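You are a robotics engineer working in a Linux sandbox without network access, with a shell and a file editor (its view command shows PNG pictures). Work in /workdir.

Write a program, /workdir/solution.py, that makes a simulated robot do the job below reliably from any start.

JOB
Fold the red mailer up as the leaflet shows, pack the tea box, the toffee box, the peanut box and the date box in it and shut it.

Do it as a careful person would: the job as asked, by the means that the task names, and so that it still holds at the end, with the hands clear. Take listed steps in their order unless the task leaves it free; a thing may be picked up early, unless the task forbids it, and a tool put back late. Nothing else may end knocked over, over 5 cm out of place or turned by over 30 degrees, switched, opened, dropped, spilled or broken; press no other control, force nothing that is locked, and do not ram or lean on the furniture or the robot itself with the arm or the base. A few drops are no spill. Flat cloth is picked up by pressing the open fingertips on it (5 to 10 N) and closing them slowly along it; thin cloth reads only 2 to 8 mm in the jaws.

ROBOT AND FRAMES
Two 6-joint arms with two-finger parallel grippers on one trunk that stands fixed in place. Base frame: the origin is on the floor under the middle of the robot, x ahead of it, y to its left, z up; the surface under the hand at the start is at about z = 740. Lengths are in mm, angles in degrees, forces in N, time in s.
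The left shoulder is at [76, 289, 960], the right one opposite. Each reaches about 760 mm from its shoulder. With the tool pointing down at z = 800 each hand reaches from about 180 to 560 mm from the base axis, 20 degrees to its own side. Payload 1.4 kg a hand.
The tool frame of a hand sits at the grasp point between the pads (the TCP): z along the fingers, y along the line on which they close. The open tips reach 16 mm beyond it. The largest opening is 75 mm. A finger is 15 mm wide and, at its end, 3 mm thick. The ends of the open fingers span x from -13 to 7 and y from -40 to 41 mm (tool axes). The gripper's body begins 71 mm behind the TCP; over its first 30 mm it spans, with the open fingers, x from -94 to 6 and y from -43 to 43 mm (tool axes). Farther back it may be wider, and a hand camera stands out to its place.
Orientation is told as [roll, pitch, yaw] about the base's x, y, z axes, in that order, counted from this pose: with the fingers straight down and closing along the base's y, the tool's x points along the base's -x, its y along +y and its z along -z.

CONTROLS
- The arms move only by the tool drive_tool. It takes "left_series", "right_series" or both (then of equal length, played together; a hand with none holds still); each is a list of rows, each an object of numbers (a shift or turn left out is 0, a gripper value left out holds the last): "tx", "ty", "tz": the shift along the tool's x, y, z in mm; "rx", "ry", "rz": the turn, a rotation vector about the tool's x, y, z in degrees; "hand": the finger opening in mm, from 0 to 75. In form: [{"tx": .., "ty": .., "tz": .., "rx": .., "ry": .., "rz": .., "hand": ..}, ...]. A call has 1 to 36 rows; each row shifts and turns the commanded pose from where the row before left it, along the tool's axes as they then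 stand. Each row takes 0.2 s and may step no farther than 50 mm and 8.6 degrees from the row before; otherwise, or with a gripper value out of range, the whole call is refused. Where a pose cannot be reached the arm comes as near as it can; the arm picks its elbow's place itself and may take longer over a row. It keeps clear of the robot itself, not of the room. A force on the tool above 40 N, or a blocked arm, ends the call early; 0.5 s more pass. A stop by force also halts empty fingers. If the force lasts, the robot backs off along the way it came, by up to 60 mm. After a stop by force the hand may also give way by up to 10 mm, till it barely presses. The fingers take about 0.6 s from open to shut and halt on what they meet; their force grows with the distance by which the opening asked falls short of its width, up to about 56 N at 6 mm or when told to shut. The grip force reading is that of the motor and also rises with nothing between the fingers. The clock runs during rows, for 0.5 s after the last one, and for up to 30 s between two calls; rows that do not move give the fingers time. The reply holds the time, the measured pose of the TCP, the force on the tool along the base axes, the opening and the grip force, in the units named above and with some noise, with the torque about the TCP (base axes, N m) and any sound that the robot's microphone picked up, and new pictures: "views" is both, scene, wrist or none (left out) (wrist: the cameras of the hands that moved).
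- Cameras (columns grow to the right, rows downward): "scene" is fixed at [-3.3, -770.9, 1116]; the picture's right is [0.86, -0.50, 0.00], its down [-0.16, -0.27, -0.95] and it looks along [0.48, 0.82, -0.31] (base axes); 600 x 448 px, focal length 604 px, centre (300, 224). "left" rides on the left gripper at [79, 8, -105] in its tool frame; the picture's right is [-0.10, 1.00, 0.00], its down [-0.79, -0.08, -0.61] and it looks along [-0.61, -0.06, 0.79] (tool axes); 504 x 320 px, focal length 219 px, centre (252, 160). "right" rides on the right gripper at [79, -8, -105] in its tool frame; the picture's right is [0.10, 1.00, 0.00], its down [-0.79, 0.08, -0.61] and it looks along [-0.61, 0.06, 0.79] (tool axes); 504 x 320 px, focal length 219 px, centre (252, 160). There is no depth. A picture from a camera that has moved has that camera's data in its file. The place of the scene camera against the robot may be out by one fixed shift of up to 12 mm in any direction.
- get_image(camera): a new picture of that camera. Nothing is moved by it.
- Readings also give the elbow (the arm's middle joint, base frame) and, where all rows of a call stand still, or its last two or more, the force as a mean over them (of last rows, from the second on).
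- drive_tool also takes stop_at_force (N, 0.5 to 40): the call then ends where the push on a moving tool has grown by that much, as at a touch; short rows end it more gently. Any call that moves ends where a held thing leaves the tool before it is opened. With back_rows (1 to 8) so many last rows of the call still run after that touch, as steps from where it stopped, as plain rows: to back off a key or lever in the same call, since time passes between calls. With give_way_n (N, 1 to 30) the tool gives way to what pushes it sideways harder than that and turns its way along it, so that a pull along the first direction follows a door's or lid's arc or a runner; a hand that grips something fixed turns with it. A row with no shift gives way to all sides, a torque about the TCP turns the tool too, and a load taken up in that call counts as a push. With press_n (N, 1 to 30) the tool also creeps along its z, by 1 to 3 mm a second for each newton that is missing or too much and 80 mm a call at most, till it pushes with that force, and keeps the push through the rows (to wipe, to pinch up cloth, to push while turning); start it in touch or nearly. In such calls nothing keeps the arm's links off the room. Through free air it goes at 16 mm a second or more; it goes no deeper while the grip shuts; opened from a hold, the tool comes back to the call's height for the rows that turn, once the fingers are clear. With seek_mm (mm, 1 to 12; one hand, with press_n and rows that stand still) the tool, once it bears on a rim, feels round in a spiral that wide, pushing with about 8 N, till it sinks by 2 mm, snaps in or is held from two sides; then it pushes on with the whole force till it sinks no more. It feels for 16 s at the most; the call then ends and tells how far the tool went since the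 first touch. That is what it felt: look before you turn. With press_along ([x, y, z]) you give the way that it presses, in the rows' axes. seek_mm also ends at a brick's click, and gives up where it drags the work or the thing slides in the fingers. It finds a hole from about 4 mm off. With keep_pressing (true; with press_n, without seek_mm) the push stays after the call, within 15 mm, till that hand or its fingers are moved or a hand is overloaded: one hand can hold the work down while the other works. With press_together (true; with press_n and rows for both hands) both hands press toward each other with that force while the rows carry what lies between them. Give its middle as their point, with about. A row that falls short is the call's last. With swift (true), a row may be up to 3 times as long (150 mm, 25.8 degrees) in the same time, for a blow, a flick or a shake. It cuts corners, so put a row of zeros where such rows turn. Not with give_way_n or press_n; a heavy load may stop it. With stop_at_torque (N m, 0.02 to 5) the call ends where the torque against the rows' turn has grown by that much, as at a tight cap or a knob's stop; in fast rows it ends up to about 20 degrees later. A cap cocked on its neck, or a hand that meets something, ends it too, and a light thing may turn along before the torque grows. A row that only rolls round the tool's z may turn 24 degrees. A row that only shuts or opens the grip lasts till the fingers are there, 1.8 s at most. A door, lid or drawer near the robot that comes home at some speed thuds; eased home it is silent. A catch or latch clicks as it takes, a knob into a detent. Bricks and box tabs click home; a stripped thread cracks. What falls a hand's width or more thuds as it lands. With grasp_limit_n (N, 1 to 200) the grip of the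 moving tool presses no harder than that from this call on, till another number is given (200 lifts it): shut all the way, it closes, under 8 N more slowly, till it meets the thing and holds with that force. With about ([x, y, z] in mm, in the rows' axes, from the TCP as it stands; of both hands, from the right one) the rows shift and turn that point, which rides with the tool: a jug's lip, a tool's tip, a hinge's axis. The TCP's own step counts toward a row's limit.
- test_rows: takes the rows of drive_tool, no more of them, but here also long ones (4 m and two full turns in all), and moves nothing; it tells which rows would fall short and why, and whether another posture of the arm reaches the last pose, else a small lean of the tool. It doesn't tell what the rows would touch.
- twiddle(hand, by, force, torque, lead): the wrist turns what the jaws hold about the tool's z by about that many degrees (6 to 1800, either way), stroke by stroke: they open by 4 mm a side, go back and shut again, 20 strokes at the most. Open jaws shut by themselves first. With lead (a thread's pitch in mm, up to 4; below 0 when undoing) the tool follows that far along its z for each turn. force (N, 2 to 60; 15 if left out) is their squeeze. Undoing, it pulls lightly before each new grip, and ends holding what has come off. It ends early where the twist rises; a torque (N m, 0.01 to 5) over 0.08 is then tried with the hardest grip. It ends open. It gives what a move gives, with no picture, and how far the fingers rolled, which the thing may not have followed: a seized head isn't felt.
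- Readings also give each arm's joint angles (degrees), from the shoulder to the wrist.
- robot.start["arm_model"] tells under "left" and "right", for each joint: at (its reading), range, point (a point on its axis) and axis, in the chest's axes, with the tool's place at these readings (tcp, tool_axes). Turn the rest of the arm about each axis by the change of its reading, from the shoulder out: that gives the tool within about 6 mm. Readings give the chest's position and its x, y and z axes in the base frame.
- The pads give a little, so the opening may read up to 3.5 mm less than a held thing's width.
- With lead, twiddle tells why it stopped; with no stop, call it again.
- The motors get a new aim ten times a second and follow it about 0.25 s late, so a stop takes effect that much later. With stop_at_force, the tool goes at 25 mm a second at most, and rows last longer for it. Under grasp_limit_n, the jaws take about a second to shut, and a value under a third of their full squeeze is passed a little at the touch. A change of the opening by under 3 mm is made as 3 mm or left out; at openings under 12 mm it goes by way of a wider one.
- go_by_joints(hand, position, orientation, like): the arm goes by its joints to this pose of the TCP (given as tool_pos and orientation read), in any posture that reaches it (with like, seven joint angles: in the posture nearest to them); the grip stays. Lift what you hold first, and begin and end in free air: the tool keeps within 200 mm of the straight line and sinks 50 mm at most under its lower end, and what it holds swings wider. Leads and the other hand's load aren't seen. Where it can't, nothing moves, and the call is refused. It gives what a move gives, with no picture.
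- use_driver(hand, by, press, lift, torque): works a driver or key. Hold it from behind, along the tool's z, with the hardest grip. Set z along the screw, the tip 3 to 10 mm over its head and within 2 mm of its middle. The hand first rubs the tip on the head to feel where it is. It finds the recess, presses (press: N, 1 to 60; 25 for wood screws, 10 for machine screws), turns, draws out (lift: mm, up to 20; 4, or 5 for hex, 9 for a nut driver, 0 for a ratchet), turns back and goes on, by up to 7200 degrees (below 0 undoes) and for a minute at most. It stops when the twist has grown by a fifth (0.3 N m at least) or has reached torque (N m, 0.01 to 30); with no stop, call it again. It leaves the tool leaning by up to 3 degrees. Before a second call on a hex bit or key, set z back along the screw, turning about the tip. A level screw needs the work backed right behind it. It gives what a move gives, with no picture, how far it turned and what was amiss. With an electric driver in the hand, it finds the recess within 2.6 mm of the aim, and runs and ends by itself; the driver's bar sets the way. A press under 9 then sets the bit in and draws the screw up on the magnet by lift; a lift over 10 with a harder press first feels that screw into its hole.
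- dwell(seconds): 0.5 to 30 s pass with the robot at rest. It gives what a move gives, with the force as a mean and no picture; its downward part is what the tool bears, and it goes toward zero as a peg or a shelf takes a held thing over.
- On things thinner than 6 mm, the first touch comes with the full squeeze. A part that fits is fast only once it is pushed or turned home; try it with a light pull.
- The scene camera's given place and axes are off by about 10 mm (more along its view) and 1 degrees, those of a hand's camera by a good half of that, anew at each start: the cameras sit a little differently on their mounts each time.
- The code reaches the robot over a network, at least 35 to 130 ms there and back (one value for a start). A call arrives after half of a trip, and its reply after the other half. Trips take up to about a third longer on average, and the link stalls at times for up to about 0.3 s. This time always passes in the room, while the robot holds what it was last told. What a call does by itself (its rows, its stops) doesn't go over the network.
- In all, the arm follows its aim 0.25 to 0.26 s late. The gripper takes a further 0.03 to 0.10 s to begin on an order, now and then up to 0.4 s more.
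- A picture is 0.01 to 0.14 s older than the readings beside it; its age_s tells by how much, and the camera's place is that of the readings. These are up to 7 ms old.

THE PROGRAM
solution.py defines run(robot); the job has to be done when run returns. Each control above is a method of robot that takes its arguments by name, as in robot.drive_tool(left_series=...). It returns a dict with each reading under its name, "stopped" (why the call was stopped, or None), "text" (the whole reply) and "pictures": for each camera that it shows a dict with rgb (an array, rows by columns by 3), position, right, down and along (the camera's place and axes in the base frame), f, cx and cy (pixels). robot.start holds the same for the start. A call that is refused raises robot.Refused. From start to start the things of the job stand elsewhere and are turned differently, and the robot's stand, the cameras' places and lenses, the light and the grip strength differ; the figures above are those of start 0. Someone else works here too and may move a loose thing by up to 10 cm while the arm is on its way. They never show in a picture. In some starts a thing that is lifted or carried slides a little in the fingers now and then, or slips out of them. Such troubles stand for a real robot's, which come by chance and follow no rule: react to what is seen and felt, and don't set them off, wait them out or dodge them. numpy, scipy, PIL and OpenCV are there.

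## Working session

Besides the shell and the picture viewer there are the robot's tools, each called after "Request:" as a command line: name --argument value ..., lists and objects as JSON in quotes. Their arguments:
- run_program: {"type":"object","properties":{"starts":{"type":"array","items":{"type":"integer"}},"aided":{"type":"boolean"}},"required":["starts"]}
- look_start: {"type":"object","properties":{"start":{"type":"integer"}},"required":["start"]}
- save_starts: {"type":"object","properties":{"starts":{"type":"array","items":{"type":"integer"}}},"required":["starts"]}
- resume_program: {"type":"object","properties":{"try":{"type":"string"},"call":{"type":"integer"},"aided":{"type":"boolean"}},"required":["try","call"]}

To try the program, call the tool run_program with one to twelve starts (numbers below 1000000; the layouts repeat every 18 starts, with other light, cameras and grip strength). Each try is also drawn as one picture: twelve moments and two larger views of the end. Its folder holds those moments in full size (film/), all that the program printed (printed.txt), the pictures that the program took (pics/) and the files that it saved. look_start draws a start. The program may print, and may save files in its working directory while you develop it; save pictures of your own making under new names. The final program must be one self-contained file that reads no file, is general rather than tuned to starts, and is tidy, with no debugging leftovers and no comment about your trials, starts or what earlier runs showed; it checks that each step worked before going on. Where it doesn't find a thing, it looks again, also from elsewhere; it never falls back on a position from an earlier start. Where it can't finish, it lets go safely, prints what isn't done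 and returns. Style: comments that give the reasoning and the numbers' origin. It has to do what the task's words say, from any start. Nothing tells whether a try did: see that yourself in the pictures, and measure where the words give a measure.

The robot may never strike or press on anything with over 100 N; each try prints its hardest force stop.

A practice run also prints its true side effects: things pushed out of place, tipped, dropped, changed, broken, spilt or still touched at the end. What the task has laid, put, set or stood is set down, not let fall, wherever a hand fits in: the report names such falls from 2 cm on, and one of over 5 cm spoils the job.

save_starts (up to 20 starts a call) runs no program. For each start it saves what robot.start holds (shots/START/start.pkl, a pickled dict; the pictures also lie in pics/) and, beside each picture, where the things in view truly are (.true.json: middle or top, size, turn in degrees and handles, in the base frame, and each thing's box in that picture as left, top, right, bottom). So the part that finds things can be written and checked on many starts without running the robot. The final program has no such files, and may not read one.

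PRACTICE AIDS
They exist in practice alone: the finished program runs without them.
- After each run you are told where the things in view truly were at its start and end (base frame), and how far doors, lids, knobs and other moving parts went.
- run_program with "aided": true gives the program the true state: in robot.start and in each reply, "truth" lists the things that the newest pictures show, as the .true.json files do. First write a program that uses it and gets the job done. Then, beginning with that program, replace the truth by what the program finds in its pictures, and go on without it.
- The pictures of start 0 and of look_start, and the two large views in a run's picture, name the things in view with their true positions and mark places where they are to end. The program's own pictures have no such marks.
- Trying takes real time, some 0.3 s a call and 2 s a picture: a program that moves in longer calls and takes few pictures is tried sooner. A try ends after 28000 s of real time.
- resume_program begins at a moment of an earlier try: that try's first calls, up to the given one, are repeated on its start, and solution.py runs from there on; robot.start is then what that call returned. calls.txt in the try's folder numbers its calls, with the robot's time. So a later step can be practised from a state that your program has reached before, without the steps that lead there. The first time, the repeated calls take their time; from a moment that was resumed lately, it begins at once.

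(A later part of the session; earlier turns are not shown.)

Request:
run_program --starts '[20,21,22,23,24,25,26,27,28,29,30,34]' --aided true

```text
start 20: the program ran to its end; ended at 803 s after 475 calls; force stops 0; side effects: none; picture: runs/055_start20/film.png
truly, at the start (base frame, mm): red mailer middle [455.0, -42.0, 741.0], turned -85.0 degrees; tea box middle [665.0, 293.0, 749.0], turned 81.0 degrees; red mailer inside top [459.0, -42.0, 743.0], turned -85.0 degrees; toffee box middle [482.0, 299.0, 749.0], turned -99.0 degrees; peanut box middle [557.0, -346.0, 749.0], turned -158.0 degrees; date box middle [489.0, -442.0, 749.0], turned -46.0 degrees; red mailer left front ear middle [365.0, 63.0, 741.0], turned to -0.0 degrees (shut 90.0, open 0.0); red mailer left outer wall middle [445.0, 81.0, 741.0], turned to -0.0 degrees (shut 90.0, open 0.0); red mailer left wall top middle [442.0, 115.0, 741.0], turned to -0.0 degrees (shut 90.0, open 0.0); red mailer left inner wall middle [439.0, 148.0, 741.0], turned to -0.0 degrees (shut 90.0, open 0.0); red mailer front wall middle [373.0, -49.0, 741.0], turned to 0.0 degrees (shut 90.0, open 0.0); red mailer left back ear middle [526.0, 76.0, 741.0], turned to 0.0 degrees (shut 90.0, open 0.0); red mailer right front ear middle [384.0, -161.0, 741.0], turned to -0.0 degrees (shut 90.0, open 0.0); red mailer back wall middle [537.0, -36.0, 741.0], turned to -0.0 degrees (shut 90.0, open 0.0); red mailer right outer wall middle [465.0, -166.0, 741.0], turned to -0.0 degrees (shut 90.0, open 0.0); red mailer right wall top middle [468.0, -200.0, 741.0], turned to -0.0 degrees (shut 90.0, open 0.0)
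truly, at the end (base frame, mm): red mailer right wall top middle [413.0, -94.0, 803.0], turned to 86.4 degrees (shut 90.0, open 0.0); red mailer left wall top middle [402.0, 86.0, 803.0], turned to 80.5 degrees (shut 90.0, open 0.0); red mailer right lid wing middle [414.0, -85.0, 778.0], turned to 90.9 degrees (shut 90.0, open 0.0); red mailer right outer wall middle [413.0, -97.0, 772.0], turned to 89.6 degrees (shut 90.0, open 0.0); red mailer left lid wing middle [403.0, 77.0, 778.0], turned to 92.2 degrees (shut 90.0, open 0.0); red mailer left outer wall middle [401.0, 89.0, 772.0], turned to 89.6 degrees (shut 90.0, open 0.0); red mailer left inner wall middle [402.0, 82.0, 774.0], turned to 98.7 degrees (shut 90.0, open 0.0); red mailer right inner wall middle [413.0, -90.0, 773.0], turned to 92.9 degrees (shut 90.0, open 0.0); red mailer lid middle [408.0, -4.0, 800.0], turned to 91.4 degrees (shut 90.0, open 0.0); red mailer back wall middle [458.0, -1.0, 772.0], turned to 91.2 degrees (shut 90.0, open 0.0); red mailer front wall middle [356.0, -7.0, 772.0], turned to 89.2 degrees (shut 90.0, open 0.0)
truly, parts that move: red mailer left front ear turns from 90 (shut) to 0 (open) degrees: -0 at the start, -18.4 to 153.6 on the way, 89.5 at the end; red mailer left outer wall turns from 90 (shut) to 0 (open) degrees: -0 at the start, -0.1 to 90.6 on the way, 89.6 at the end; red mailer left wall top turns from 90 (shut) to 0 (open) degrees: -0 at the start, -0.1 to 96.4 on the way, 80.5 at the end; red mailer left inner wall turns from 90 (shut) to 0 (open) degrees: -0 at the start, -0.1 to 109.4 on the way, 98.7 at the end; red mailer front wall turns from 90 (shut) to 0 (open) degrees: 0 at the start, 0 to 144.9 on the way, 89.2 at the end; red mailer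 left back ear turns from 90 (shut) to 0 (open) degrees: 0 at the start, -27.8 to 167.6 on the way, 89.5 at the end; red mailer right front ear turns from 90 (shut) to 0 (open) degrees: -0 at the start, -18.4 to 154.1 on the way, 89.4 at the end; red mailer back wall turns from 90 (shut) to 0 (open) degrees: -0 at the start, -0 to 133.3 on the way, 91.2 at the end

start 21: the program ran to its end; ended at 769 s after 462 calls; force stops 0; side effects: none; picture: runs/055_start21/film.png
truly, at the start (base frame, mm): red mailer middle [415.0, 22.0, 741.0], turned -171.0 degrees; tea box middle [432.0, 280.0, 749.0], turned 134.0 degrees; red mailer inside top [416.0, 19.0, 743.0], turned -171.0 degrees; toffee box middle [346.0, 187.0, 749.0], turned -117.0 degrees; peanut box middle [323.0, -317.0, 749.0], turned 170.0 degrees; date box middle [467.0, -444.0, 749.0], turned -39.0 degrees; red mailer right front ear middle [291.0, 85.0, 741.0], turned to -0.0 degrees (shut 90.0, open 0.0); red mailer front wall middle [402.0, 103.0, 741.0], turned to 0.0 degrees (shut 90.0, open 0.0); red mailer right outer wall middle [292.0, 3.0, 741.0], turned to -0.0 degrees (shut 90.0, open 0.0); red mailer right wall top middle [259.0, -2.0, 741.0], turned to -0.0 degrees (shut 90.0, open 0.0); red mailer right inner wall middle [226.0, -7.0, 741.0], turned to -0.0 degrees (shut 90.0, open 0.0); red mailer right lid wing middle [337.0, -154.0, 741.0], turned to 0.0 degrees (shut 90.0, open 0.0); red mailer right back ear middle [316.0, -74.0, 741.0], turned to 0.0 degrees (shut 90.0, open 0.0); red mailer left front ear middle [514.0, 119.0, 741.0], turned to -0.0 degrees (shut 90.0, open 0.0); red mailer back wall middle [428.0, -59.0, 741.0], turned to -0.0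 degrees (shut 90.0, open 0.0); red mailer lid middle [440.0, -138.0, 741.0], turned to -0.0 degrees (shut 90.0, open 0.0)
truly, at the end (base frame, mm): red mailer right wall top middle [435.0, -103.0, 803.0], turned to 88.3 degrees (shut 90.0, open 0.0); red mailer left wall top middle [417.0, 77.0, 803.0], turned to 87.7 degrees (shut 90.0, open 0.0); red mailer right lid wing middle [436.0, -94.0, 778.0], turned to 90.2 degrees (shut 90.0, open 0.0); red mailer right outer wall middle [435.0, -106.0, 772.0], turned to 89.5 degrees (shut 90.0, open 0.0); red mailer left outer wall middle [416.0, 80.0, 772.0], turned to 89.5 degrees (shut 90.0, open 0.0); red mailer left lid wing middle [419.0, 68.0, 778.0], turned to 92.7 degrees (shut 90.0, open 0.0); red mailer right inner wall middle [435.0, -99.0, 773.0], turned to 91.0 degrees (shut 90.0, open 0.0); red mailer left inner wall middle [417.0, 73.0, 773.0], turned to 91.6 degrees (shut 90.0, open 0.0); red mailer lid middle [426.0, -13.0, 800.0], turned to 91.4 degrees (shut 90.0, open 0.0); red mailer back wall middle [477.0, -8.0, 772.0], turned to 91.2 degrees (shut 90.0, open 0.0); red mailer front wall middle [374.0, -18.0, 772.0], turned to 89.2 degrees (shut 90.0, open 0.0); leaflet middle [782.0, -94.0, 873.0], turned -91.0 degrees
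truly, parts that move: red mailer right front ear turns from 90 (shut) to 0 (open) degrees: -0 at the start, -16.6 to 150.9 on the way, 89.4 at the end; red mailer front wall turns from 90 (shut) to 0 (open) degrees: 0 at the start, -0.1 to 144.1 on the way, 89.2 at the end; red mailer right outer wall turns from 90 (shut) to 0 (open) degrees: -0 at the start, -0 to 90.5 on the way, 89.5 at the end; red mailer right wall top turns from 90 (shut) to 0 (open) degrees: -0 at the start, -0.1 to 99.2 on the way, 88.3 at the end; red mailer right inner wall turns from 90 (shut) to 0 (open) degrees: -0 at the start, -0 to 110.6 on the way, 91 at the end; red mailer right lid wing turns from 90 (shut) to 0 (open) degrees: 0 at the start, 0 to 172 on the way, 90.2 at the end; red mailer right back ear turns from 90 (shut) to 0 (open) degrees: 0 at the start, -25.2 to 168.3 on the way, 89.5 at the end; red mailer left front ear turns from 90 (shut) to 0 (open) degrees: -0 at the start, -16.6 to 156 on the way, 89.4 at the end

start 22: the program ran to its end; ended at 937 s after 537 calls; force stops 0; side effects: none; picture: runs/055_start22/film.png
truly, at the start (base frame, mm): red mailer middle [457.0, -67.0, 741.0], turned -80.0 degrees; tea box middle [487.0, 401.0, 749.0], turned -152.0 degrees; red mailer inside top [461.0, -66.0, 743.0], turned -80.0 degrees; toffee box middle [437.0, 235.0, 749.0], turned 126.0 degrees; peanut box middle [382.0, -335.0, 749.0], turned 51.0 degrees; date box middle [505.0, -340.0, 749.0], turned 153.0 degrees; red mailer front wall middle [377.0, -82.0, 741.0], turned to 0.0 degrees (shut 90.0, open 0.0); red mailer right front ear middle [398.0, -192.0, 741.0], turned to -0.0 degrees (shut 90.0, open 0.0); red mailer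 left front ear middle [358.0, 29.0, 741.0], turned to -0.0 degrees (shut 90.0, open 0.0); red mailer right outer wall middle [480.0, -189.0, 741.0], turned to -0.0 degrees (shut 90.0, open 0.0); red mailer right wall top middle [486.0, -222.0, 741.0], turned to -0.0 degrees (shut 90.0, open 0.0); red mailer left outer wall middle [435.0, 55.0, 741.0], turned to -0.0 degrees (shut 90.0, open 0.0); red mailer right inner wall middle [492.0, -255.0, 741.0], turned to -0.0 degrees (shut 90.0, open 0.0); red mailer back wall middle [538.0, -52.0, 742.0], turned to 0.0 degrees (shut 90.0, open 0.0); red mailer left wall top middle [429.0, 88.0, 741.0], turned to -0.0 degrees (shut 90.0, open 0.0); red mailer right back ear middle [557.0, -163.0, 742.0], turned to -0.0 degrees (shut 90.0, open 0.0)
truly, at the end (base frame, mm): red mailer right wall top middle [408.0, -120.0, 803.0], turned to 80.1 degrees (shut 90.0, open 0.0); red mailer left wall top middle [408.0, 60.0, 802.0], turned to 94.7 degrees (shut 90.0, open 0.0); red mailer left lid wing middle [409.0, 52.0, 778.0], turned to 91.2 degrees (shut 90.0, open 0.0); red mailer left outer wall middle [408.0, 64.0, 772.0], turned to 89.6 degrees (shut 90.0, open 0.0); red mailer right outer wall middle [408.0, -123.0, 772.0], turned to 89.6 degrees (shut 90.0, open 0.0); red mailer right lid wing middle [409.0, -111.0, 778.0], turned to 92.0 degrees (shut 90.0, open 0.0); red mailer right inner wall middle [408.0, -116.0, 774.0], turned to 99.1 degrees (shut 90.0, open 0.0); red mailer left inner wall middle [408.0, 57.0, 772.0], turned to 84.6 degrees (shut 90.0, open 0.0); red mailer lid middle [408.0, -30.0, 800.0], turned to 91.3 degrees (shut 90.0, open 0.0); red mailer back wall middle [459.0, -30.0, 772.0],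 turned to 91.2 degrees (shut 90.0, open 0.0); red mailer front wall middle [356.0, -30.0, 772.0], turned to 89.2 degrees (shut 90.0, open 0.0)
truly, parts that move: red mailer front wall turns from 90 (shut) to 0 (open) degrees: 0 at the start, 0 to 144.8 on the way, 89.2 at the end; red mailer right front ear turns from 90 (shut) to 0 (open) degrees: -0 at the start, -18.2 to 157.6 on the way, 89.5 at the end; red mailer left front ear turns from 90 (shut) to 0 (open) degrees: -0 at the start, -18.2 to 156.5 on the way, 89.5 at the end; red mailer right outer wall turns from 90 (shut) to 0 (open) degrees: -0 at the start, -0 to 90.6 on the way, 89.6 at the end; red mailer right wall top turns from 90 (shut) to 0 (open) degrees: -0 at the start, -0.1 to 87.1 on the way, 80.1 at the end; red mailer left outer wall turns from 90 (shut) to 0 (open) degrees: -0 at the start, -0.1 to 91.1 on the way, 89.6 at the end; red mailer right inner wall turns from 90 (shut) to 0 (open) degrees: -0 at the start, -0 to 111.5 on the way, 99.1 at the end; red mailer back wall turns from 90 (shut) to 0 (open) degrees: 0 at the start, 0 to 147.9 on the way, 91.2 at the end

start 23: the program ran to its end; ended at 859 s after 514 calls; force stops 0; side effects: none; picture: runs/055_start23/film.png
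truly, at the start (base frame, mm): red mailer middle [433.0, -165.0, 741.0], turned -78.0 degrees; tea box middle [563.0, 102.0, 749.0], turned -119.0 degrees; red mailer inside top [437.0, -164.0, 743.0], turned -78.0 degrees; toffee box middle [370.0, 157.0, 749.0], turned 107.0 degrees; peanut box middle [282.0, -338.0, 749.0], turned 83.0 degrees; date box middle [369.0, -411.0, 749.0], turned -102.0 degrees; red mailer left inner wall middle [392.0, 21.0, 741.0], turned to -0.0 degrees (shut 90.0, open 0.0); red mailer left front ear middle [330.0, -73.0, 741.0], turned to -0.0 degrees (shut 90.0, open 0.0); red mailer left wall top middle [399.0, -11.0, 741.0], turned to -0.0 degrees (shut 90.0, open 0.0); red mailer right front ear middle [379.0, -292.0, 741.0], turned to -0.0 degrees (shut 90.0, open 0.0); red mailer front wall middle [353.0, -183.0, 741.0], turned to 0.0 degrees (shut 90.0, open 0.0); red mailer left outer wall middle [406.0, -44.0, 741.0], turned to -0.0 degrees (shut 90.0, open 0.0); red mailer right outer wall middle [460.0, -286.0, 741.0], turned to -0.0 degrees (shut 90.0, open 0.0); red mailer right wall top middle [467.0, -319.0, 741.0], turned to -0.0 degrees (shut 90.0, open 0.0); red mailer left back ear middle [488.0, -38.0, 741.0], turned to 0.0 degrees (shut 90.0, open 0.0); red mailer right inner wall middle [474.0, -351.0, 741.0], turned to -0.0 degrees (shut 90.0, open 0.0)
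truly, at the end (base frame, mm): red mailer right wall top middle [387.0, -103.0, 803.0], turned to 79.9 degrees (shut 90.0, open 0.0); red mailer left wall top middle [384.0, 77.0, 803.0], turned to 82.6 degrees (shut 90.0, open 0.0); red mailer right outer wall middle [387.0, -106.0, 772.0], turned to 89.6 degrees (shut 90.0, open 0.0); red mailer right lid wing middle [388.0, -94.0, 778.0], turned to 91.9 degrees (shut 90.0, open 0.0); red mailer left outer wall middle [384.0, 81.0, 772.0], turned to 89.6 degrees (shut 90.0, open 0.0); red mailer left lid wing middle [385.0, 68.0, 778.0], turned to 92.6 degrees (shut 90.0, open 0.0); red mailer right inner wall middle [387.0, -99.0, 774.0], turned to 99.3 degrees (shut 90.0, open 0.0); red mailer left inner wall middle [384.0, 74.0, 774.0], turned to 96.6 degrees (shut 90.0, open 0.0); red mailer lid middle [385.0, -13.0, 800.0], turned to 91.4 degrees (shut 90.0, open 0.0); red mailer back wall middle [436.0, -12.0, 772.0], turned to 91.2 degrees (shut 90.0, open 0.0); red mailer front wall middle [333.0, -14.0, 772.0], turned to 89.2 degrees (shut 90.0, open 0.0); leaflet middle [819.0, -126.0, 873.0], turned -98.0 degrees
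truly, parts that move: red mailer left inner wall turns from 90 (shut) to 0 (open) degrees: -0 at the start, -0.1 to 110.5 on the way, 96.6 at the end; red mailer left front ear turns from 90 (shut) to 0 (open) degrees: -0 at the start, -17.5 to 151.7 on the way, 89.5 at the end; red mailer left wall top turns from 90 (shut) to 0 (open) degrees: -0 at the start, -0 to 94.8 on the way, 82.6 at the end; red mailer right front ear turns from 90 (shut) to 0 (open) degrees: -0 at the start, -17.5 to 157.7 on the way, 89.5 at the end; red mailer front wall turns from 90 (shut) to 0 (open) degrees: 0 at the start, 0 to 144.5 on the way, 89.2 at the end; red mailer left outer wall turns from 90 (shut) to 0 (open) degrees: -0 at the start, -0.1 to 90.5 on the way, 89.6 at the end; red mailer right outer wall turns from 90 (shut) to 0 (open) degrees: -0 at the start, -0 to 90.8 on the way, 89.6 at the end; red mailer right wall top turns from 90 (shut) to 0 (open) degrees: -0 at the start, -0 to 99.2 on the way, 79.9 at the end

start 24: the program ran to its end; ended at 1011 s after 562 calls; force stops 0; side effects: none; picture: runs/055_start24/film.png
truly, at the start (base frame, mm): red mailer middle [336.0, -204.0, 741.0], turned -129.0 degrees; tea box middle [510.0, 166.0, 749.0], turned 113.0 degrees; red mailer inside top [339.0, -206.0, 743.0], turned -129.0 degrees; toffee box middle [394.0, 161.0, 749.0], turned 120.0 degrees; peanut box middle [534.0, -520.0, 749.0], turned 38.0 degrees; date box middle [404.0, -528.0, 749.0], turned -93.0 degrees; red mailer right back ear middle [327.0, -342.0, 741.0], turned to 0.0 degrees (shut 90.0, open 0.0); red mailer left front ear middle [345.0, -66.0, 741.0], turned to -0.0 degrees (shut 90.0, open 0.0);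 red mailer right wall top middle [236.0, -326.0, 741.0], turned to -0.0 degrees (shut 90.0, open 0.0); red mailer right inner wall middle [215.0, -352.0, 741.0], turned to -0.0 degrees (shut 90.0, open 0.0); red mailer right outer wall middle [258.0, -300.0, 741.0], turned to -0.0 degrees (shut 90.0, open 0.0); red mailer right lid wing middle [396.0, -388.0, 741.0], turned to 0.0 degrees (shut 90.0, open 0.0); red mailer front wall middle [273.0, -152.0, 741.0], turned to 0.0 degrees (shut 90.0, open 0.0); red mailer back wall middle [400.0, -256.0, 741.0], turned to -0.0 degrees (shut 90.0, open 0.0); red mailer left outer wall middle [415.0, -108.0, 741.0], turned to -0.0 degrees (shut 90.0, open 0.0); red mailer right front ear middle [203.0, -240.0, 741.0], turned to -0.0 degrees (shut 90.0, open 0.0)
truly, at the end (base frame, mm): red mailer middle [404.0, -28.0, 741.0], turned -95.0 degrees; red mailer left wall top middle [411.0, 62.0, 802.0], turned to 91.8 degrees (shut 90.0, open 0.0); red mailer right wall top middle [396.0, -118.0, 803.0], turned to 82.8 degrees (shut 90.0, open 0.0); red mailer left lid wing middle [412.0, 53.0, 778.0], turned to 92.0 degrees (shut 90.0, open 0.0); red mailer left outer wall middle [411.0, 65.0, 772.0], turned to 89.6 degrees (shut 90.0, open 0.0); red mailer right lid wing middle [398.0, -109.0, 778.0], turned to 90.8 degrees (shut 90.0, open 0.0); red mailer right outer wall middle [396.0, -121.0, 772.0], turned to 89.6 degrees (shut 90.0, open 0.0); red mailer left inner wall middle [411.0, 58.0, 773.0], turned to 87.5 degrees (shut 90.0, open 0.0); red mailer right inner wall middle [396.0, -114.0, 774.0], turned to 96.5 degrees (shut 90.0, open 0.0); red mailer lid middle [404.0, -28.0, 800.0], turned to 91.3 degrees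 (shut 90.0, open 0.0); red mailer back wall middle [454.0, -32.0, 772.0], turned to 91.2 degrees (shut 90.0, open 0.0); red mailer tuck flap middle [355.0, -24.0, 771.0], turned to 88.3 degrees (shut 90.0, open 0.0); red mailer front wall middle [352.0, -23.0, 772.0], turned to 89.2 degrees (shut 90.0, open 0.0); leaflet middle [790.0, -288.0, 873.0], turned -87.0 degrees
truly, parts that move: red mailer right back ear turns from 90 (shut) to 0 (open) degrees: 0 at the start, -27.8 to 167.1 on the way, 89.5 at the end; red mailer left front ear turns from 90 (shut) to 0 (open) degrees: -0 at the start, -10.1 to 155 on the way, 89.5 at the end; red mailer right wall top turns from 90 (shut) to 0 (open) degrees: -0 at the start, -0 to 99.1 on the way, 82.8 at the end; red mailer right inner wall turns from 90 (shut) to 0 (open) degrees: -0 at the start, -0 to 108.5 on the way, 96.5 at the end; red mailer right outer wall turns from 90 (shut) to 0 (open) degrees: -0 at the start, -0 to 90.6 on the way, 89.6 at the end; red mailer right lid wing turns from 90 (shut) to 0 (open) degrees: 0 at the start, 0 to 172 on the way, 90.8 at the end; red mailer front wall turns from 90 (shut) to 0 (open) degrees: 0 at the start, 0 to 141.3 on the way, 89.2 at the end; red mailer back wall turns from 90 (shut) to 0 (open) degrees: -0 at the start, -0 to 148.3 on the way, 91.2 at the end

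start 25: the program ran to its end; ended at 894 s after 524 calls; force stops 0; side effects: none; picture: runs/055_start25/film.png
truly, at the start (base frame, mm): red mailer middle [462.0, -31.0, 741.0], turned -94.0 degrees; tea box middle [621.0, 284.0, 749.0], turned 153.0 degrees; red mailer inside top [466.0, -31.0, 743.0], turned -94.0 degrees; toffee box middle [595.0, 155.0, 749.0], turned -123.0 degrees; peanut box middle [649.0, -296.0, 749.0], turned -156.0 degrees; date box middle [470.0, -393.0, 749.0], turned 5.0 degrees; red mailer right front ear middle [373.0, -137.0, 741.0], turned to -0.0 degrees (shut 90.0, open 0.0); red mailer right inner wall middle [447.0, -221.0, 741.0], turned to -0.0 degrees (shut 90.0, open 0.0); red mailer right wall top middle [449.0, -188.0, 741.0], turned to -0.0 degrees (shut 90.0, open 0.0); red mailer right outer wall middle [452.0, -154.0, 741.0], turned to -0.0 degrees (shut 90.0, open 0.0); red mailer front wall middle [380.0, -24.0, 741.0], turned to 0.0 degrees (shut 90.0, open 0.0); red mailer right back ear middle [533.0, -149.0, 741.0], turned to 0.0 degrees (shut 90.0, open 0.0); red mailer back wall middle [544.0, -37.0, 741.0], turned to -0.0 degrees (shut 90.0, open 0.0); red mailer right lid wing middle [616.0, -148.0, 741.0], turned to 0.0 degrees (shut 90.0, open 0.0); red mailer left front ear middle [390.0, 88.0, 741.0], turned to -0.0 degrees (shut 90.0, open 0.0); red mailer left outer wall middle [471.0, 93.0, 741.0], turned to -0.0 degrees (shut 90.0, open 0.0)
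truly, at the end (base frame, mm): tea box middle [375.0, 59.0, 752.0], turned 87.0 degrees; red mailer left wall top middle [399.0, 112.0, 802.0], turned to 94.7 degrees (shut 90.0, open 0.0); red mailer right wall top middle [387.0, -68.0, 803.0], turned to 83.5 degrees (shut 90.0, open 0.0); red mailer left lid wing middle [395.0, 103.0, 794.0], turned to 92.4 degrees (shut 90.0, open 0.0); red mailer right lid wing middle [383.0, -59.0, 794.0], turned to 91.6 degrees (shut 90.0, open 0.0); red mailer left outer wall middle [400.0, 116.0, 772.0], turned to 89.6 degrees (shut 90.0, open 0.0); red mailer right outer wall middle [386.0, -71.0, 772.0], turned to 89.6 degrees (shut 90.0, open 0.0); red mailer lid middle [395.0, 22.0, 816.0], turned to 73.7 degrees (shut 90.0, open 0.0); red mailer tuck flap middle [346.0, 26.0, 801.0], turned to 102.4 degrees (shut 90.0, open 0.0); red mailer back wall middle [444.0, 19.0, 772.0], turned to 91.2 degrees (shut 90.0, open 0.0); red mailer front wall middle [342.0, 26.0, 772.0], turned to 90.0 degrees (shut 90.0, open 0.0)
truly, parts that move: red mailer right front ear turns from 90 (shut) to 0 (open) degrees: -0 at the start, -14.2 to 152.4 on the way, 89.5 at the end; red mailer right inner wall turns from 90 (shut) to 0 (open) degrees: -0 at the start, -0 to 109.3 on the way, 95.8 at the end; red mailer right wall top turns from 90 (shut) to 0 (open) degrees: -0 at the start, -0.1 to 99.1 on the way, 83.5 at the end; red mailer right outer wall turns from 90 (shut) to 0 (open) degrees: -0 at the start, -0 to 90.5 on the way, 89.6 at the end; red mailer front wall turns from 90 (shut) to 0 (open) degrees: 0 at the start, 0 to 143.2 on the way, 90 at the end; red mailer right back ear turns from 90 (shut) to 0 (open) degrees: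 0 at the start, -25.6 to 170.5 on the way, 89.5 at the end; red mailer back wall turns from 90 (shut) to 0 (open) degrees: -0 at the start, -0 to 147.2 on the way, 91.2 at the end; red mailer right lid wing turns from 90 (shut) to 0 (open) degrees: 0 at the start, 0 to 172 on the way, 91.6 at the end

start 26: the program ran to its end; ended at 776 s after 419 calls; force stops 0; side effects: none; picture: runs/055_start26/film.png
truly, at the start (base frame, mm): red mailer middle [460.0, 101.0, 741.0], turned 113.0 degrees; tea box middle [343.0, 415.0, 749.0], turned -173.0 degrees; red mailer inside top [456.0, 99.0, 743.0], turned 113.0 degrees; toffee box middle [287.0, 275.0, 749.0], turned -175.0 degrees; peanut box middle [343.0, -175.0, 749.0], turned -19.0 degrees; date box middle [540.0, -212.0, 749.0], turned 86.0 degrees; red mailer left lid wing middle [351.0, -59.0, 741.0], turned to 0.0 degrees (shut 90.0, open 0.0); red mailer left back ear middle [430.0, -34.0, 741.0], turned to 0.0 degrees (shut 90.0, open 0.0); red mailer tuck flap middle [240.0, 7.0, 741.0], turned to -0.0 degrees (shut 90.0, open 0.0); red mailer lid middle [311.0, 37.0, 741.0], turned to -0.0 degrees (shut 90.0, open 0.0); red mailer back wall middle [384.0, 69.0, 741.0], turned to -0.0 degrees (shut 90.0, open 0.0); red mailer right inner wall middle [385.0, 276.0, 741.0], turned to -0.0 degrees (shut 90.0, open 0.0); red mailer right back ear middle [342.0, 173.0, 741.0], turned to 0.0 degrees (shut 90.0, open 0.0); red mailer right wall top middle [398.0, 246.0, 741.0], turned to -0.0 degrees (shut 90.0, open 0.0); red mailer left outer wall middle [509.0, -13.0, 741.0], turned to -0.0 degrees (shut 90.0, open 0.0); red mailer left wall top middle [522.0, -44.0, 741.0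], turned to -0.0 degrees (shut 90.0, open 0.0)
truly, at the end (base frame, mm): red mailer middle [430.0, 16.0, 741.0], turned -85.0 degrees; tea box middle [343.0, 415.0, 749.0], turned -173.0 degrees; red mailer inside top [434.0, 17.0, 743.0], turned -85.0 degrees; toffee box middle [484.0, 346.0, 749.0], turned -91.0 degrees; peanut box middle [408.0, -346.0, 749.0], turned -90.0 degrees; date box middle [487.0, -347.0, 749.0], turned 90.0 degrees; red mailer left lid wing middle [473.0, 125.0, 852.0], turned to 1.3 degrees (shut 90.0, open 0.0); red mailer right lid wing middle [491.0, -83.0, 853.0], turned to 1.3 degrees (shut 90.0, open 0.0); red mailer right inner wall middle [442.0, -121.0, 825.0], turned to 1.2 degrees (shut 90.0, open 0.0); red mailer right wall top middle [442.0, -116.0, 792.0], turned to 29.4 degrees (shut 90.0, open 0.0); red mailer left wall top middle [422.0, 106.0, 803.0], turned to 81.5 degrees (shut 90.0, open 0.0); red mailer tuck flap middle [483.0, 21.0, 929.0], turned to 0.5 degrees (shut 90.0, open 0.0); red mailer right outer wall middle [440.0, -96.0, 765.0], turned to 50.8 degrees (shut 90.0, open 0.0); red mailer left outer wall middle [422.0, 110.0, 772.0], turned to 89.6 degrees (shut 90.0, open 0.0); red mailer left inner wall middle [422.0, 102.0, 774.0], turned to 97.8 degrees (shut 90.0, open 0.0); red mailer lid middle [483.0, 21.0, 852.0], turned to 0.5 degrees (shut 90.0, open 0.0)
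truly, parts that move: red mailer left lid wing turns from 90 (shut) to 0 (open) degrees: 0 at the start, -0.1 to 4 on the way, 1.3 at the end; red mailer left back ear turns from 90 (shut) to 0 (open) degrees: 0 at the start, -26.1 to 172 on the way, 89.4 at the end; red mailer tuck flap turns from 90 (shut) to 0 (open) degrees: -0 at the start, -1.5 to 0.5 on the way, 0.5 at the end; red mailer lid turns from 90 (shut) to 0 (open) degrees: -0 at the start, -1.1 to 14.1 on the way, 0.5 at the end; red mailer back wall turns from 90 (shut) to 0 (open) degrees: -0 at the start, -0 to 147.4 on the way, 89.1 at the end; red mailer right inner wall turns from 90 (shut) to 0 (open) degrees: -0 at the start, -0 to 11.4 on the way, 1.2 at the end; red mailer right back ear turns from 90 (shut) to 0 (open) degrees: 0 at the start, -26.1 to 168.2 on the way, 96.2 at the end; red mailer right wall top turns from 90 (shut) to 0 (open) degrees: -0 at the start, -0 to 54.4 on the way, 29.4 at the end

start 27: the program ran to its end; ended at 856 s after 498 calls; force stops 1, the hardest at 40 N; side effects: none; picture: runs/055_start27/film.png
truly, at the start (base frame, mm): red mailer middle [378.0, -16.0, 741.0], turned -99.0 degrees; tea box middle [537.0, 165.0, 749.0], turned -163.0 degrees; red mailer inside top [382.0, -17.0, 743.0], turned -99.0 degrees; toffee box middle [404.0, 340.0, 749.0], turned 132.0 degrees; peanut box middle [458.0, -345.0, 749.0], turned -135.0 degrees; date box middle [596.0, -315.0, 749.0], turned -150.0 degrees; red mailer left front ear middle [316.0, 108.0, 741.0], turned to -0.0 degrees (shut 90.0, open 0.0); red mailer left outer wall middle [397.0, 107.0, 741.0], turned to -0.0 degrees (shut 90.0, open 0.0); red mailer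 left wall top middle [403.0, 140.0, 741.0], turned to -0.0 degrees (shut 90.0, open 0.0); red mailer left inner wall middle [408.0, 173.0, 741.0], turned to -0.0 degrees (shut 90.0, open 0.0); red mailer front wall middle [298.0, -3.0, 741.0], turned to 0.0 degrees (shut 90.0, open 0.0); red mailer left back ear middle [475.0, 83.0, 741.0], turned to 0.0 degrees (shut 90.0, open 0.0); red mailer back wall middle [460.0, -29.0, 741.0], turned to -0.0 degrees (shut 90.0, open 0.0); red mailer right front ear middle [281.0, -115.0, 741.0], turned to -0.0 degrees (shut 90.0, open 0.0); red mailer left lid wing middle [555.0, 62.0, 741.0], turned to 0.0 degrees (shut 90.0, open 0.0); red mailer right outer wall middle [359.0, -138.0, 741.0], turned to -0.0 degrees (shut 90.0, open 0.0)
truly, at the end (base frame, mm): red mailer right wall top middle [400.0, -88.0, 803.0], turned to 88.7 degrees (shut 90.0, open 0.0); red mailer left wall top middle [391.0, 92.0, 803.0], turned to 87.2 degrees (shut 90.0, open 0.0); red mailer right outer wall middle [400.0, -91.0, 772.0], turned to 89.5 degrees (shut 90.0, open 0.0); red mailer right lid wing middle [400.0, -79.0, 778.0], turned to 91.1 degrees (shut 90.0, open 0.0); red mailer left outer wall middle [391.0, 96.0, 772.0], turned to 89.6 degrees (shut 90.0, open 0.0); red mailer left lid wing middle [393.0, 84.0, 778.0], turned to 91.5 degrees (shut 90.0, open 0.0); red mailer right inner wall middle [399.0, -84.0, 773.0], turned to 90.6 degrees (shut 90.0, open 0.0); red mailer left inner wall middle [391.0, 89.0, 773.0], turned to 92.1 degrees (shut 90.0, open 0.0); red mailer lid middle [396.0, 2.0, 800.0], turned to 91.5 degrees (shut 90.0, open 0.0); red mailer back wall middle [446.0, 5.0, 772.0], turned to 91.2 degrees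 (shut 90.0, open 0.0); red mailer front wall middle [343.0, 0.0, 772.0], turned to 89.3 degrees (shut 90.0, open 0.0)
truly, parts that move: red mailer left front ear turns from 90 (shut) to 0 (open) degrees: -0 at the start, -19.3 to 152.4 on the way, 89.4 at the end; red mailer left outer wall turns from 90 (shut) to 0 (open) degrees: -0 at the start, -0.1 to 90.6 on the way, 89.6 at the end; red mailer left wall top turns from 90 (shut) to 0 (open) degrees: -0 at the start, -0.2 to 94.7 on the way, 87.2 at the end; red mailer left inner wall turns from 90 (shut) to 0 (open) degrees: -0 at the start, -0 to 110.2 on the way, 92.1 at the end; red mailer front wall turns from 90 (shut) to 0 (open) degrees: 0 at the start, 0 to 145.2 on the way, 89.3 at the end; red mailer left back ear turns from 90 (shut) to 0 (open) degrees: 0 at the start, -27.8 to 171.9 on the way, 89.5 at the end; red mailer back wall turns from 90 (shut) to 0 (open) degrees: -0 at the start, -0 to 148 on the way, 91.2 at the end; red mailer right front ear turns from 90 (shut) to 0 (open) degrees: -0 at the start, -19.3 to 156.7 on the way, 89.5 at the end

start 28: the program ran to its end; ended at 841 s after 494 calls; force stops 0; side effects: none; picture: runs/055_start28/film.png
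truly, at the start (base frame, mm): red mailer middle [464.0, -81.0, 741.0], turned 134.0 degrees; tea box middle [518.0, 118.0, 749.0], turned -41.0 degrees; red mailer inside top [461.0, -84.0, 743.0], turned 134.0 degrees; toffee box middle [416.0, 333.0, 749.0], turned 175.0 degrees; peanut box middle [510.0, -301.0, 749.0], turned 158.0 degrees; date box middle [419.0, -402.0, 749.0], turned 177.0 degrees; red mailer lid middle [348.0, -195.0, 741.0], turned to -0.0 degrees (shut 90.0, open 0.0); red mailer right inner wall middle [330.0, 55.0, 741.0], turned to -0.0 degrees (shut 90.0, open 0.0); red mailer back wall middle [405.0, -139.0, 741.0], turned to -0.0 degrees (shut 90.0, open 0.0); red mailer right wall top middle [353.0, 31.0, 741.0], turned to -0.0 degrees (shut 90.0, open 0.0); red mailer tuck flap middle [293.0, -249.0, 741.0], turned to -0.0 degrees (shut 90.0, open 0.0); red mailer right lid wing middle [275.0, -121.0, 741.0], turned to 0.0 degrees (shut 90.0, open 0.0); red mailer right outer wall middle [377.0, 7.0, 741.0], turned to -0.0 degrees (shut 90.0, open 0.0); red mailer left lid wing middle [421.0, -270.0, 741.0], turned to 0.0 degrees (shut 90.0, open 0.0); red mailer right back ear middle [328.0, -58.0, 741.0], turned to 0.0 degrees (shut 90.0, open 0.0); red mailer right front ear middle [443.0, 55.0, 741.0], turned to -0.0 degrees (shut 90.0, open 0.0)
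truly, at the end (base frame, mm): red mailer left wall top middle [387.0, 83.0, 803.0], turned to 81.5 degrees (shut 90.0, open 0.0); red mailer right wall top middle [393.0, -97.0, 803.0], turned to 82.4 degrees (shut 90.0, open 0.0); red mailer left outer wall middle [387.0, 87.0, 772.0], turned to 89.6 degrees (shut 90.0, open 0.0); red mailer left lid wing middle [389.0, 75.0, 778.0], turned to 92.0 degrees (shut 90.0, open 0.0); red mailer left inner wall middle [387.0, 80.0, 774.0], turned to 97.8 degrees (shut 90.0, open 0.0); red mailer right outer wall middle [393.0, -100.0, 772.0], turned to 89.6 degrees (shut 90.0, open 0.0); red mailer right lid wing middle [394.0, -88.0, 778.0], turned to 90.7 degrees (shut 90.0, open 0.0); red mailer right inner wall middle [393.0, -93.0, 774.0], turned to 96.9 degrees (shut 90.0, open 0.0); red mailer lid middle [390.0, -7.0, 800.0], turned to 91.5 degrees (shut 90.0, open 0.0); red mailer back wall middle [441.0, -5.0, 772.0], turned to 91.2 degrees (shut 90.0, open 0.0); red mailer front wall middle [338.0, -8.0, 772.0], turned to 89.2 degrees (shut 90.0, open 0.0); leaflet middle [809.0, -100.0, 873.0], turned -98.0 degrees
truly, parts that move: red mailer lid turns from 90 (shut) to 0 (open) degrees: -0 at the start, -20.6 to 91.5 on the way, 91.5 at the end; red mailer right inner wall turns from 90 (shut) to 0 (open) degrees: -0 at the start, -0 to 110.4 on the way, 96.9 at the end; red mailer back wall turns from 90 (shut) to 0 (open) degrees: -0 at the start, -0 to 148.5 on the way, 91.2 at the end; red mailer right wall top turns from 90 (shut) to 0 (open) degrees: -0 at the start, -0 to 99.3 on the way, 82.4 at the end; red mailer tuck flap turns from 90 (shut) to 0 (open) degrees: -0 at the start, -2 to 131.1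 on the way, 88.1 at the end; red mailer right lid wing turns from 90 (shut) to 0 (open) degrees: 0 at the start, 0 to 172 on the way, 90.7 at the end; red mailer right outer wall turns from 90 (shut) to 0 (open) degrees: -0 at the start, -0 to 90.5 on the way, 89.6 at the end; red mailer left lid wing turns from 90 (shut) to 0 (open) degrees: 0 at the start, 0 to 172 on the way, 92 at the end

start 29: the program ran to its end; ended at 768 s after 457 calls; force stops 0; side effects: none; picture: runs/055_start29/film.png
truly, at the start (base frame, mm): red mailer middle [482.0, -96.0, 741.0], turned -99.0 degrees; tea box middle [613.0, 77.0, 749.0], turned 170.0 degrees; red mailer inside top [486.0, -97.0, 743.0], turned -99.0 degrees; toffee box middle [579.0, 267.0, 749.0], turned 152.0 degrees; peanut box middle [468.0, -405.0, 749.0], turned 161.0 degrees; date box middle [683.0, -310.0, 749.0], turned -23.0 degrees; red mailer left front ear middle [421.0, 28.0, 741.0], turned to -0.0 degrees (shut 90.0, open 0.0); red mailer right front ear middle [384.0, -194.0, 741.0], turned to -0.0 degrees (shut 90.0, open 0.0); red mailer front wall middle [402.0, -83.0, 741.0], turned to 0.0 degrees (shut 90.0, open 0.0); red mailer left wall top middle [508.0, 60.0, 741.0], turned to -0.0 degrees (shut 90.0, open 0.0); red mailer left inner wall middle [513.0, 92.0, 741.0], turned to -0.0 degrees (shut 90.0, open 0.0); red mailer left outer wall middle [502.0, 26.0, 741.0], turned to -0.0 degrees (shut 90.0, open 0.0); red mailer right outer wall middle [462.0, -219.0, 741.0], turned to -0.0 degrees (shut 90.0, open 0.0); red mailer right wall top middle [456.0, -252.0, 741.0], turned to -0.0 degrees (shut 90.0, open 0.0); red mailer right inner wall middle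 [451.0, -284.0, 741.0], turned to -0.0 degrees (shut 90.0, open 0.0); red mailer left back ear middle [580.0, 2.0, 741.0], turned to 0.0 degrees (shut 90.0, open 0.0)
truly, at the end (base frame, mm): red mailer middle [394.0, 3.0, 741.0], turned -85.0 degrees; red mailer left wall top middle [387.0, 93.0, 803.0], turned to 86.9 degrees (shut 90.0, open 0.0); red mailer right wall top middle [402.0, -87.0, 803.0], turned to 81.1 degrees (shut 90.0, open 0.0); red mailer left lid wing middle [389.0, 84.0, 778.0], turned to 90.6 degrees (shut 90.0, open 0.0); red mailer left outer wall middle [387.0, 96.0, 772.0], turned to 89.6 degrees (shut 90.0, open 0.0); red mailer right outer wall middle [402.0, -90.0, 772.0], turned to 89.6 degrees (shut 90.0, open 0.0); red mailer right lid wing middle [402.0, -78.0, 778.0], turned to 92.8 degrees (shut 90.0, open 0.0); red mailer left inner wall middle [387.0, 89.0, 773.0], turned to 92.4 degrees (shut 90.0, open 0.0); red mailer right inner wall middle [401.0, -83.0, 774.0], turned to 98.2 degrees (shut 90.0, open 0.0); red mailer lid middle [395.0, 3.0, 800.0], turned to 91.4 degrees (shut 90.0, open 0.0); red mailer back wall middle [445.0, 7.0, 772.0], turned to 91.2 degrees (shut 90.0, open 0.0); red mailer front wall middle [343.0, -1.0, 772.0], turned to 89.2 degrees (shut 90.0, open 0.0)
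truly, parts that move: red mailer left front ear turns from 90 (shut) to 0 (open) degrees: -0 at the start, -17.6 to 152.8 on the way, 89.4 at the end; red mailer right front ear turns from 90 (shut) to 0 (open) degrees: -0 at the start, -17.6 to 153.2 on the way, 89.5 at the end; red mailer front wall turns from 90 (shut) to 0 (open) degrees: 0 at the start, 0 to 144.5 on the way, 89.2 at the end; red mailer left wall top turns from 90 (shut) to 0 (open) degrees: -0 at the start, -0.1 to 94.5 on the way, 86.9 at the end; red mailer left inner wall turns from 90 (shut) to 0 (open) degrees: -0 at the start, -0.1 to 110.4 on the way, 92.4 at the end; red mailer left outer wall turns from 90 (shut) to 0 (open) degrees: -0 at the start, -0.1 to 90.6 on the way, 89.6 at the end; red mailer right outer wall turns from 90 (shut) to 0 (open) degrees: -0 at the start, -0 to 90.5 on the way, 89.6 at the end; red mailer right wall top turns from 90 (shut) to 0 (open) degrees: -0 at the start, -0.1 to 99.4 on the way, 81.1 at the end

start 30: the program ran to its end; ended at 362 s after 200 calls; force stops 0; side effects: none; picture: runs/055_start30/film.png
truly, at the start (base frame, mm): red mailer middle [471.0, -69.0, 741.0], turned -64.0 degrees; tea box middle [452.0, 321.0, 749.0], turned 129.0 degrees; red mailer inside top [475.0, -68.0, 743.0], turned -64.0 degrees; toffee box middle [686.0, 220.0, 749.0], turned 27.0 degrees; peanut box middle [328.0, -327.0, 749.0], turned 25.0 degrees; date box middle [444.0, -396.0, 749.0], turned 141.0 degrees; red mailer right front ear middle [447.0, -206.0, 741.0], turned to -0.0 degrees (shut 90.0, open 0.0); red mailer front wall middle [397.0, -105.0, 741.0], turned to 0.0 degrees (shut 90.0, open 0.0); red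 mailer right outer wall middle [524.0, -181.0, 741.0], turned to -0.0 degrees (shut 90.0, open 0.0); red mailer right wall top middle [539.0, -212.0, 741.0], turned to -0.0 degrees (shut 90.0, open 0.0); red mailer right inner wall middle [553.0, -241.0, 741.0], turned to -0.0 degrees (shut 90.0, open 0.0); red mailer left front ear middle [350.0, -3.0, 741.0], turned to -0.0 degrees (shut 90.0, open 0.0); red mailer right back ear middle [592.0, -136.0, 741.0], turned to 0.0 degrees (shut 90.0, open 0.0); red mailer left outer wall middle [417.0, 43.0, 741.0], turned to -0.0 degrees (shut 90.0, open 0.0); red mailer back wall middle [545.0, -34.0, 741.0], turned to -0.0 degrees (shut 90.0, open 0.0); red mailer left wall top middle [403.0, 73.0, 741.0], turned to -0.0 degrees (shut 90.0, open 0.0)
truly, at the end (base frame, mm): red mailer middle [422.0, -8.0, 742.0], turned -85.0 degrees; tea box middle [409.0, 346.0, 749.0], turned 90.0 degrees; red mailer inside top [426.0, -8.0, 743.0], turned -85.0 degrees; toffee box middle [488.0, 350.0, 749.0], turned 90.0 degrees; peanut box middle [328.0, -327.0, 749.0], turned 25.0 degrees; date box middle [444.0, -396.0, 749.0], turned 141.0 degrees; red mailer left inner wall middle [404.0, 182.0, 742.0], turned to -0.0 degrees (shut 90.0, open 0.0); red mailer left wall top middle [407.0, 149.0, 742.0], turned to 0.1 degrees (shut 90.0, open 0.0); red mailer right inner wall middle [440.0, -198.0, 742.0], turned to -0.0 degrees (shut 90.0, open 0.0); red mailer right wall top middle [437.0, -165.0, 742.0], turned to 0.0 degrees (shut 90.0, open 0.0); red mailer left outer wall middle [410.0, 116.0, 742.0], turned to 0.0 degrees (shut 90.0, open 0.0); red mailer right outer wall middle [433.0, -131.0, 742.0], turned to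 0.1 degrees (shut 90.0, open 0.0); red mailer left back ear middle [491.0, 112.0, 742.0], turned to 0.0 degrees (shut 90.0, open 0.0); red mailer right back ear middle [513.0, -112.0, 742.0], turned to 0.1 degrees (shut 90.0, open 0.0); red mailer right front ear middle [352.0, -127.0, 743.0], turned to 0.0 degrees (shut 90.0, open 0.0); red mailer left front ear middle [331.0, 96.0, 743.0], turned to 0.0 degrees (shut 90.0, open 0.0)
truly, parts that move: red mailer right front ear turns from 90 (shut) to 0 (open) degrees: -0 at the start, -0 to -0 on the way, 0 at the end; red mailer front wall turns from 90 (shut) to 0 (open) degrees: 0 at the start, 0 to 0.1 on the way, 0.1 at the end; red mailer right outer wall turns from 90 (shut) to 0 (open) degrees: -0 at the start, -0 to 0.1 on the way, 0.1 at the end; red mailer right wall top turns from 90 (shut) to 0 (open) degrees: -0 at the start, -0 to 0.2 on the way, 0 at the end; red mailer right inner wall turns from 90 (shut) to 0 (open) degrees: -0 at the start, -0 to -0 on the way, -0 at the end; red mailer left front ear turns from 90 (shut) to 0 (open) degrees: -0 at the start, -0 to -0 on the way, 0 at the end; red mailer right back ear turns from 90 (shut) to 0 (open) degrees: 0 at the start, 0 to 0.1 on the way, 0.1 at the end; red mailer left outer wall turns from 90 (shut) to 0 (open) degrees: -0 at the start, -0 to -0 on the way, 0 at the end

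start 34: the program ran to its end; ended at 913 s after 532 calls; force stops 0; side effects: none; picture: runs/055_start34/film.png
truly, at the start (base frame, mm): red mailer middle [448.0, -56.0, 741.0], turned 69.0 degrees; tea box middle [563.0, 438.0, 749.0], turned 158.0 degrees; red mailer inside top [444.0, -55.0, 743.0], turned 69.0 degrees; toffee box middle [367.0, 236.0, 749.0], turned -69.0 degrees; peanut box middle [486.0, -289.0, 749.0], turned 75.0 degrees; date box middle [584.0, -190.0, 749.0], turned -29.0 degrees; red mailer right lid wing middle [333.0, 99.0, 741.0], turned to 0.0 degrees (shut 90.0, open 0.0); red mailer right back ear middle [413.0, 78.0, 741.0], turned to 0.0 degrees (shut 90.0, open 0.0); red mailer tuck flap middle [224.0, 30.0, 741.0], turned to -0.0 degrees (shut 90.0, open 0.0); red mailer lid middle [296.0, 2.0, 741.0], turned to -0.0 degrees (shut 90.0, open 0.0); red mailer back wall middle [371.0, -27.0, 741.0], turned to -0.0 degrees (shut 90.0, open 0.0); red mailer right wall top middle [504.0, 91.0, 741.0], turned to -0.0 degrees (shut 90.0, open 0.0); red mailer right outer wall middle [492.0, 60.0, 741.0], turned to -0.0 degrees (shut 90.0, open 0.0); red mailer right inner wall middle [516.0, 122.0, 741.0], turned to -0.0 degrees (shut 90.0, open 0.0); red mailer left lid wing middle [258.0, -95.0, 741.0], turned to 0.0 degrees (shut 90.0, open 0.0); red mailer left inner wall middle [379.0, -234.0, 741.0], turned to -0.0 degrees (shut 90.0, open 0.0)
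truly, at the end (base frame, mm): red mailer middle [417.0, 5.0, 741.0], turned -85.0 degrees; red mailer left wall top middle [410.0, 95.0, 803.0], turned to 84.1 degrees (shut 90.0, open 0.0); red mailer right wall top middle [425.0, -85.0, 803.0], turned to 81.9 degrees (shut 90.0, open 0.0); red mailer left lid wing middle [412.0, 86.0, 778.0], turned to 91.7 degrees (shut 90.0, open 0.0); red mailer left outer wall middle [410.0, 98.0, 772.0], turned to 89.6 degrees (shut 90.0, open 0.0); red mailer left inner wall middle [410.0, 91.0, 774.0], turned to 95.2 degrees (shut 90.0, open 0.0); red mailer right outer wall middle [425.0, -88.0, 772.0], turned to 89.6 degrees (shut 90.0, open 0.0); red mailer right lid wing middle [425.0, -76.0, 778.0], turned to 92.3 degrees (shut 90.0, open 0.0); red mailer right inner wall middle [424.0, -81.0, 774.0], turned to 97.3 degrees (shut 90.0, open 0.0); red mailer lid middle [418.0, 5.0, 800.0], turned to 91.4 degrees (shut 90.0, open 0.0); red mailer back wall middle [468.0, 9.0, 772.0], turned to 91.2 degrees (shut 90.0, open 0.0); red mailer front wall middle [366.0, 1.0, 772.0], turned to 89.2 degrees (shut 90.0, open 0.0); leaflet middle [825.0, -73.0, 873.0], turned -91.0 degrees
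truly, parts that move: red mailer right lid wing turns from 90 (shut) to 0 (open) degrees: 0 at the start, 0 to 172 on the way, 92.3 at the end; red mailer right back ear turns from 90 (shut) to 0 (open) degrees: 0 at the start, -24.8 to 172 on the way, 89.5 at the end; red mailer tuck flap turns from 90 (shut) to 0 (open) degrees: -0 at the start, -2.1 to 131.6 on the way, 88.2 at the end; red mailer lid turns from 90 (shut) to 0 (open) degrees: -0 at the start, -24.1 to 91.4 on the way, 91.4 at the end; red mailer back wall turns from 90 (shut) to 0 (open) degrees: -0 at the start, -0 to 146.9 on the way, 91.2 at the end; red mailer right wall top turns from 90 (shut) to 0 (open) degrees: -0 at the start, -0 to 98.9 on the way, 81.9 at the end; red mailer right outer wall turns from 90 (shut) to 0 (open) degrees: -0 at the start, -0 to 90.6 on the way, 89.6 at the end; red mailer right inner wall turns from 90 (shut) to 0 (open) degrees: -0 at the start, -0.2 to 110.7 on the way, 97.3 at the end
```

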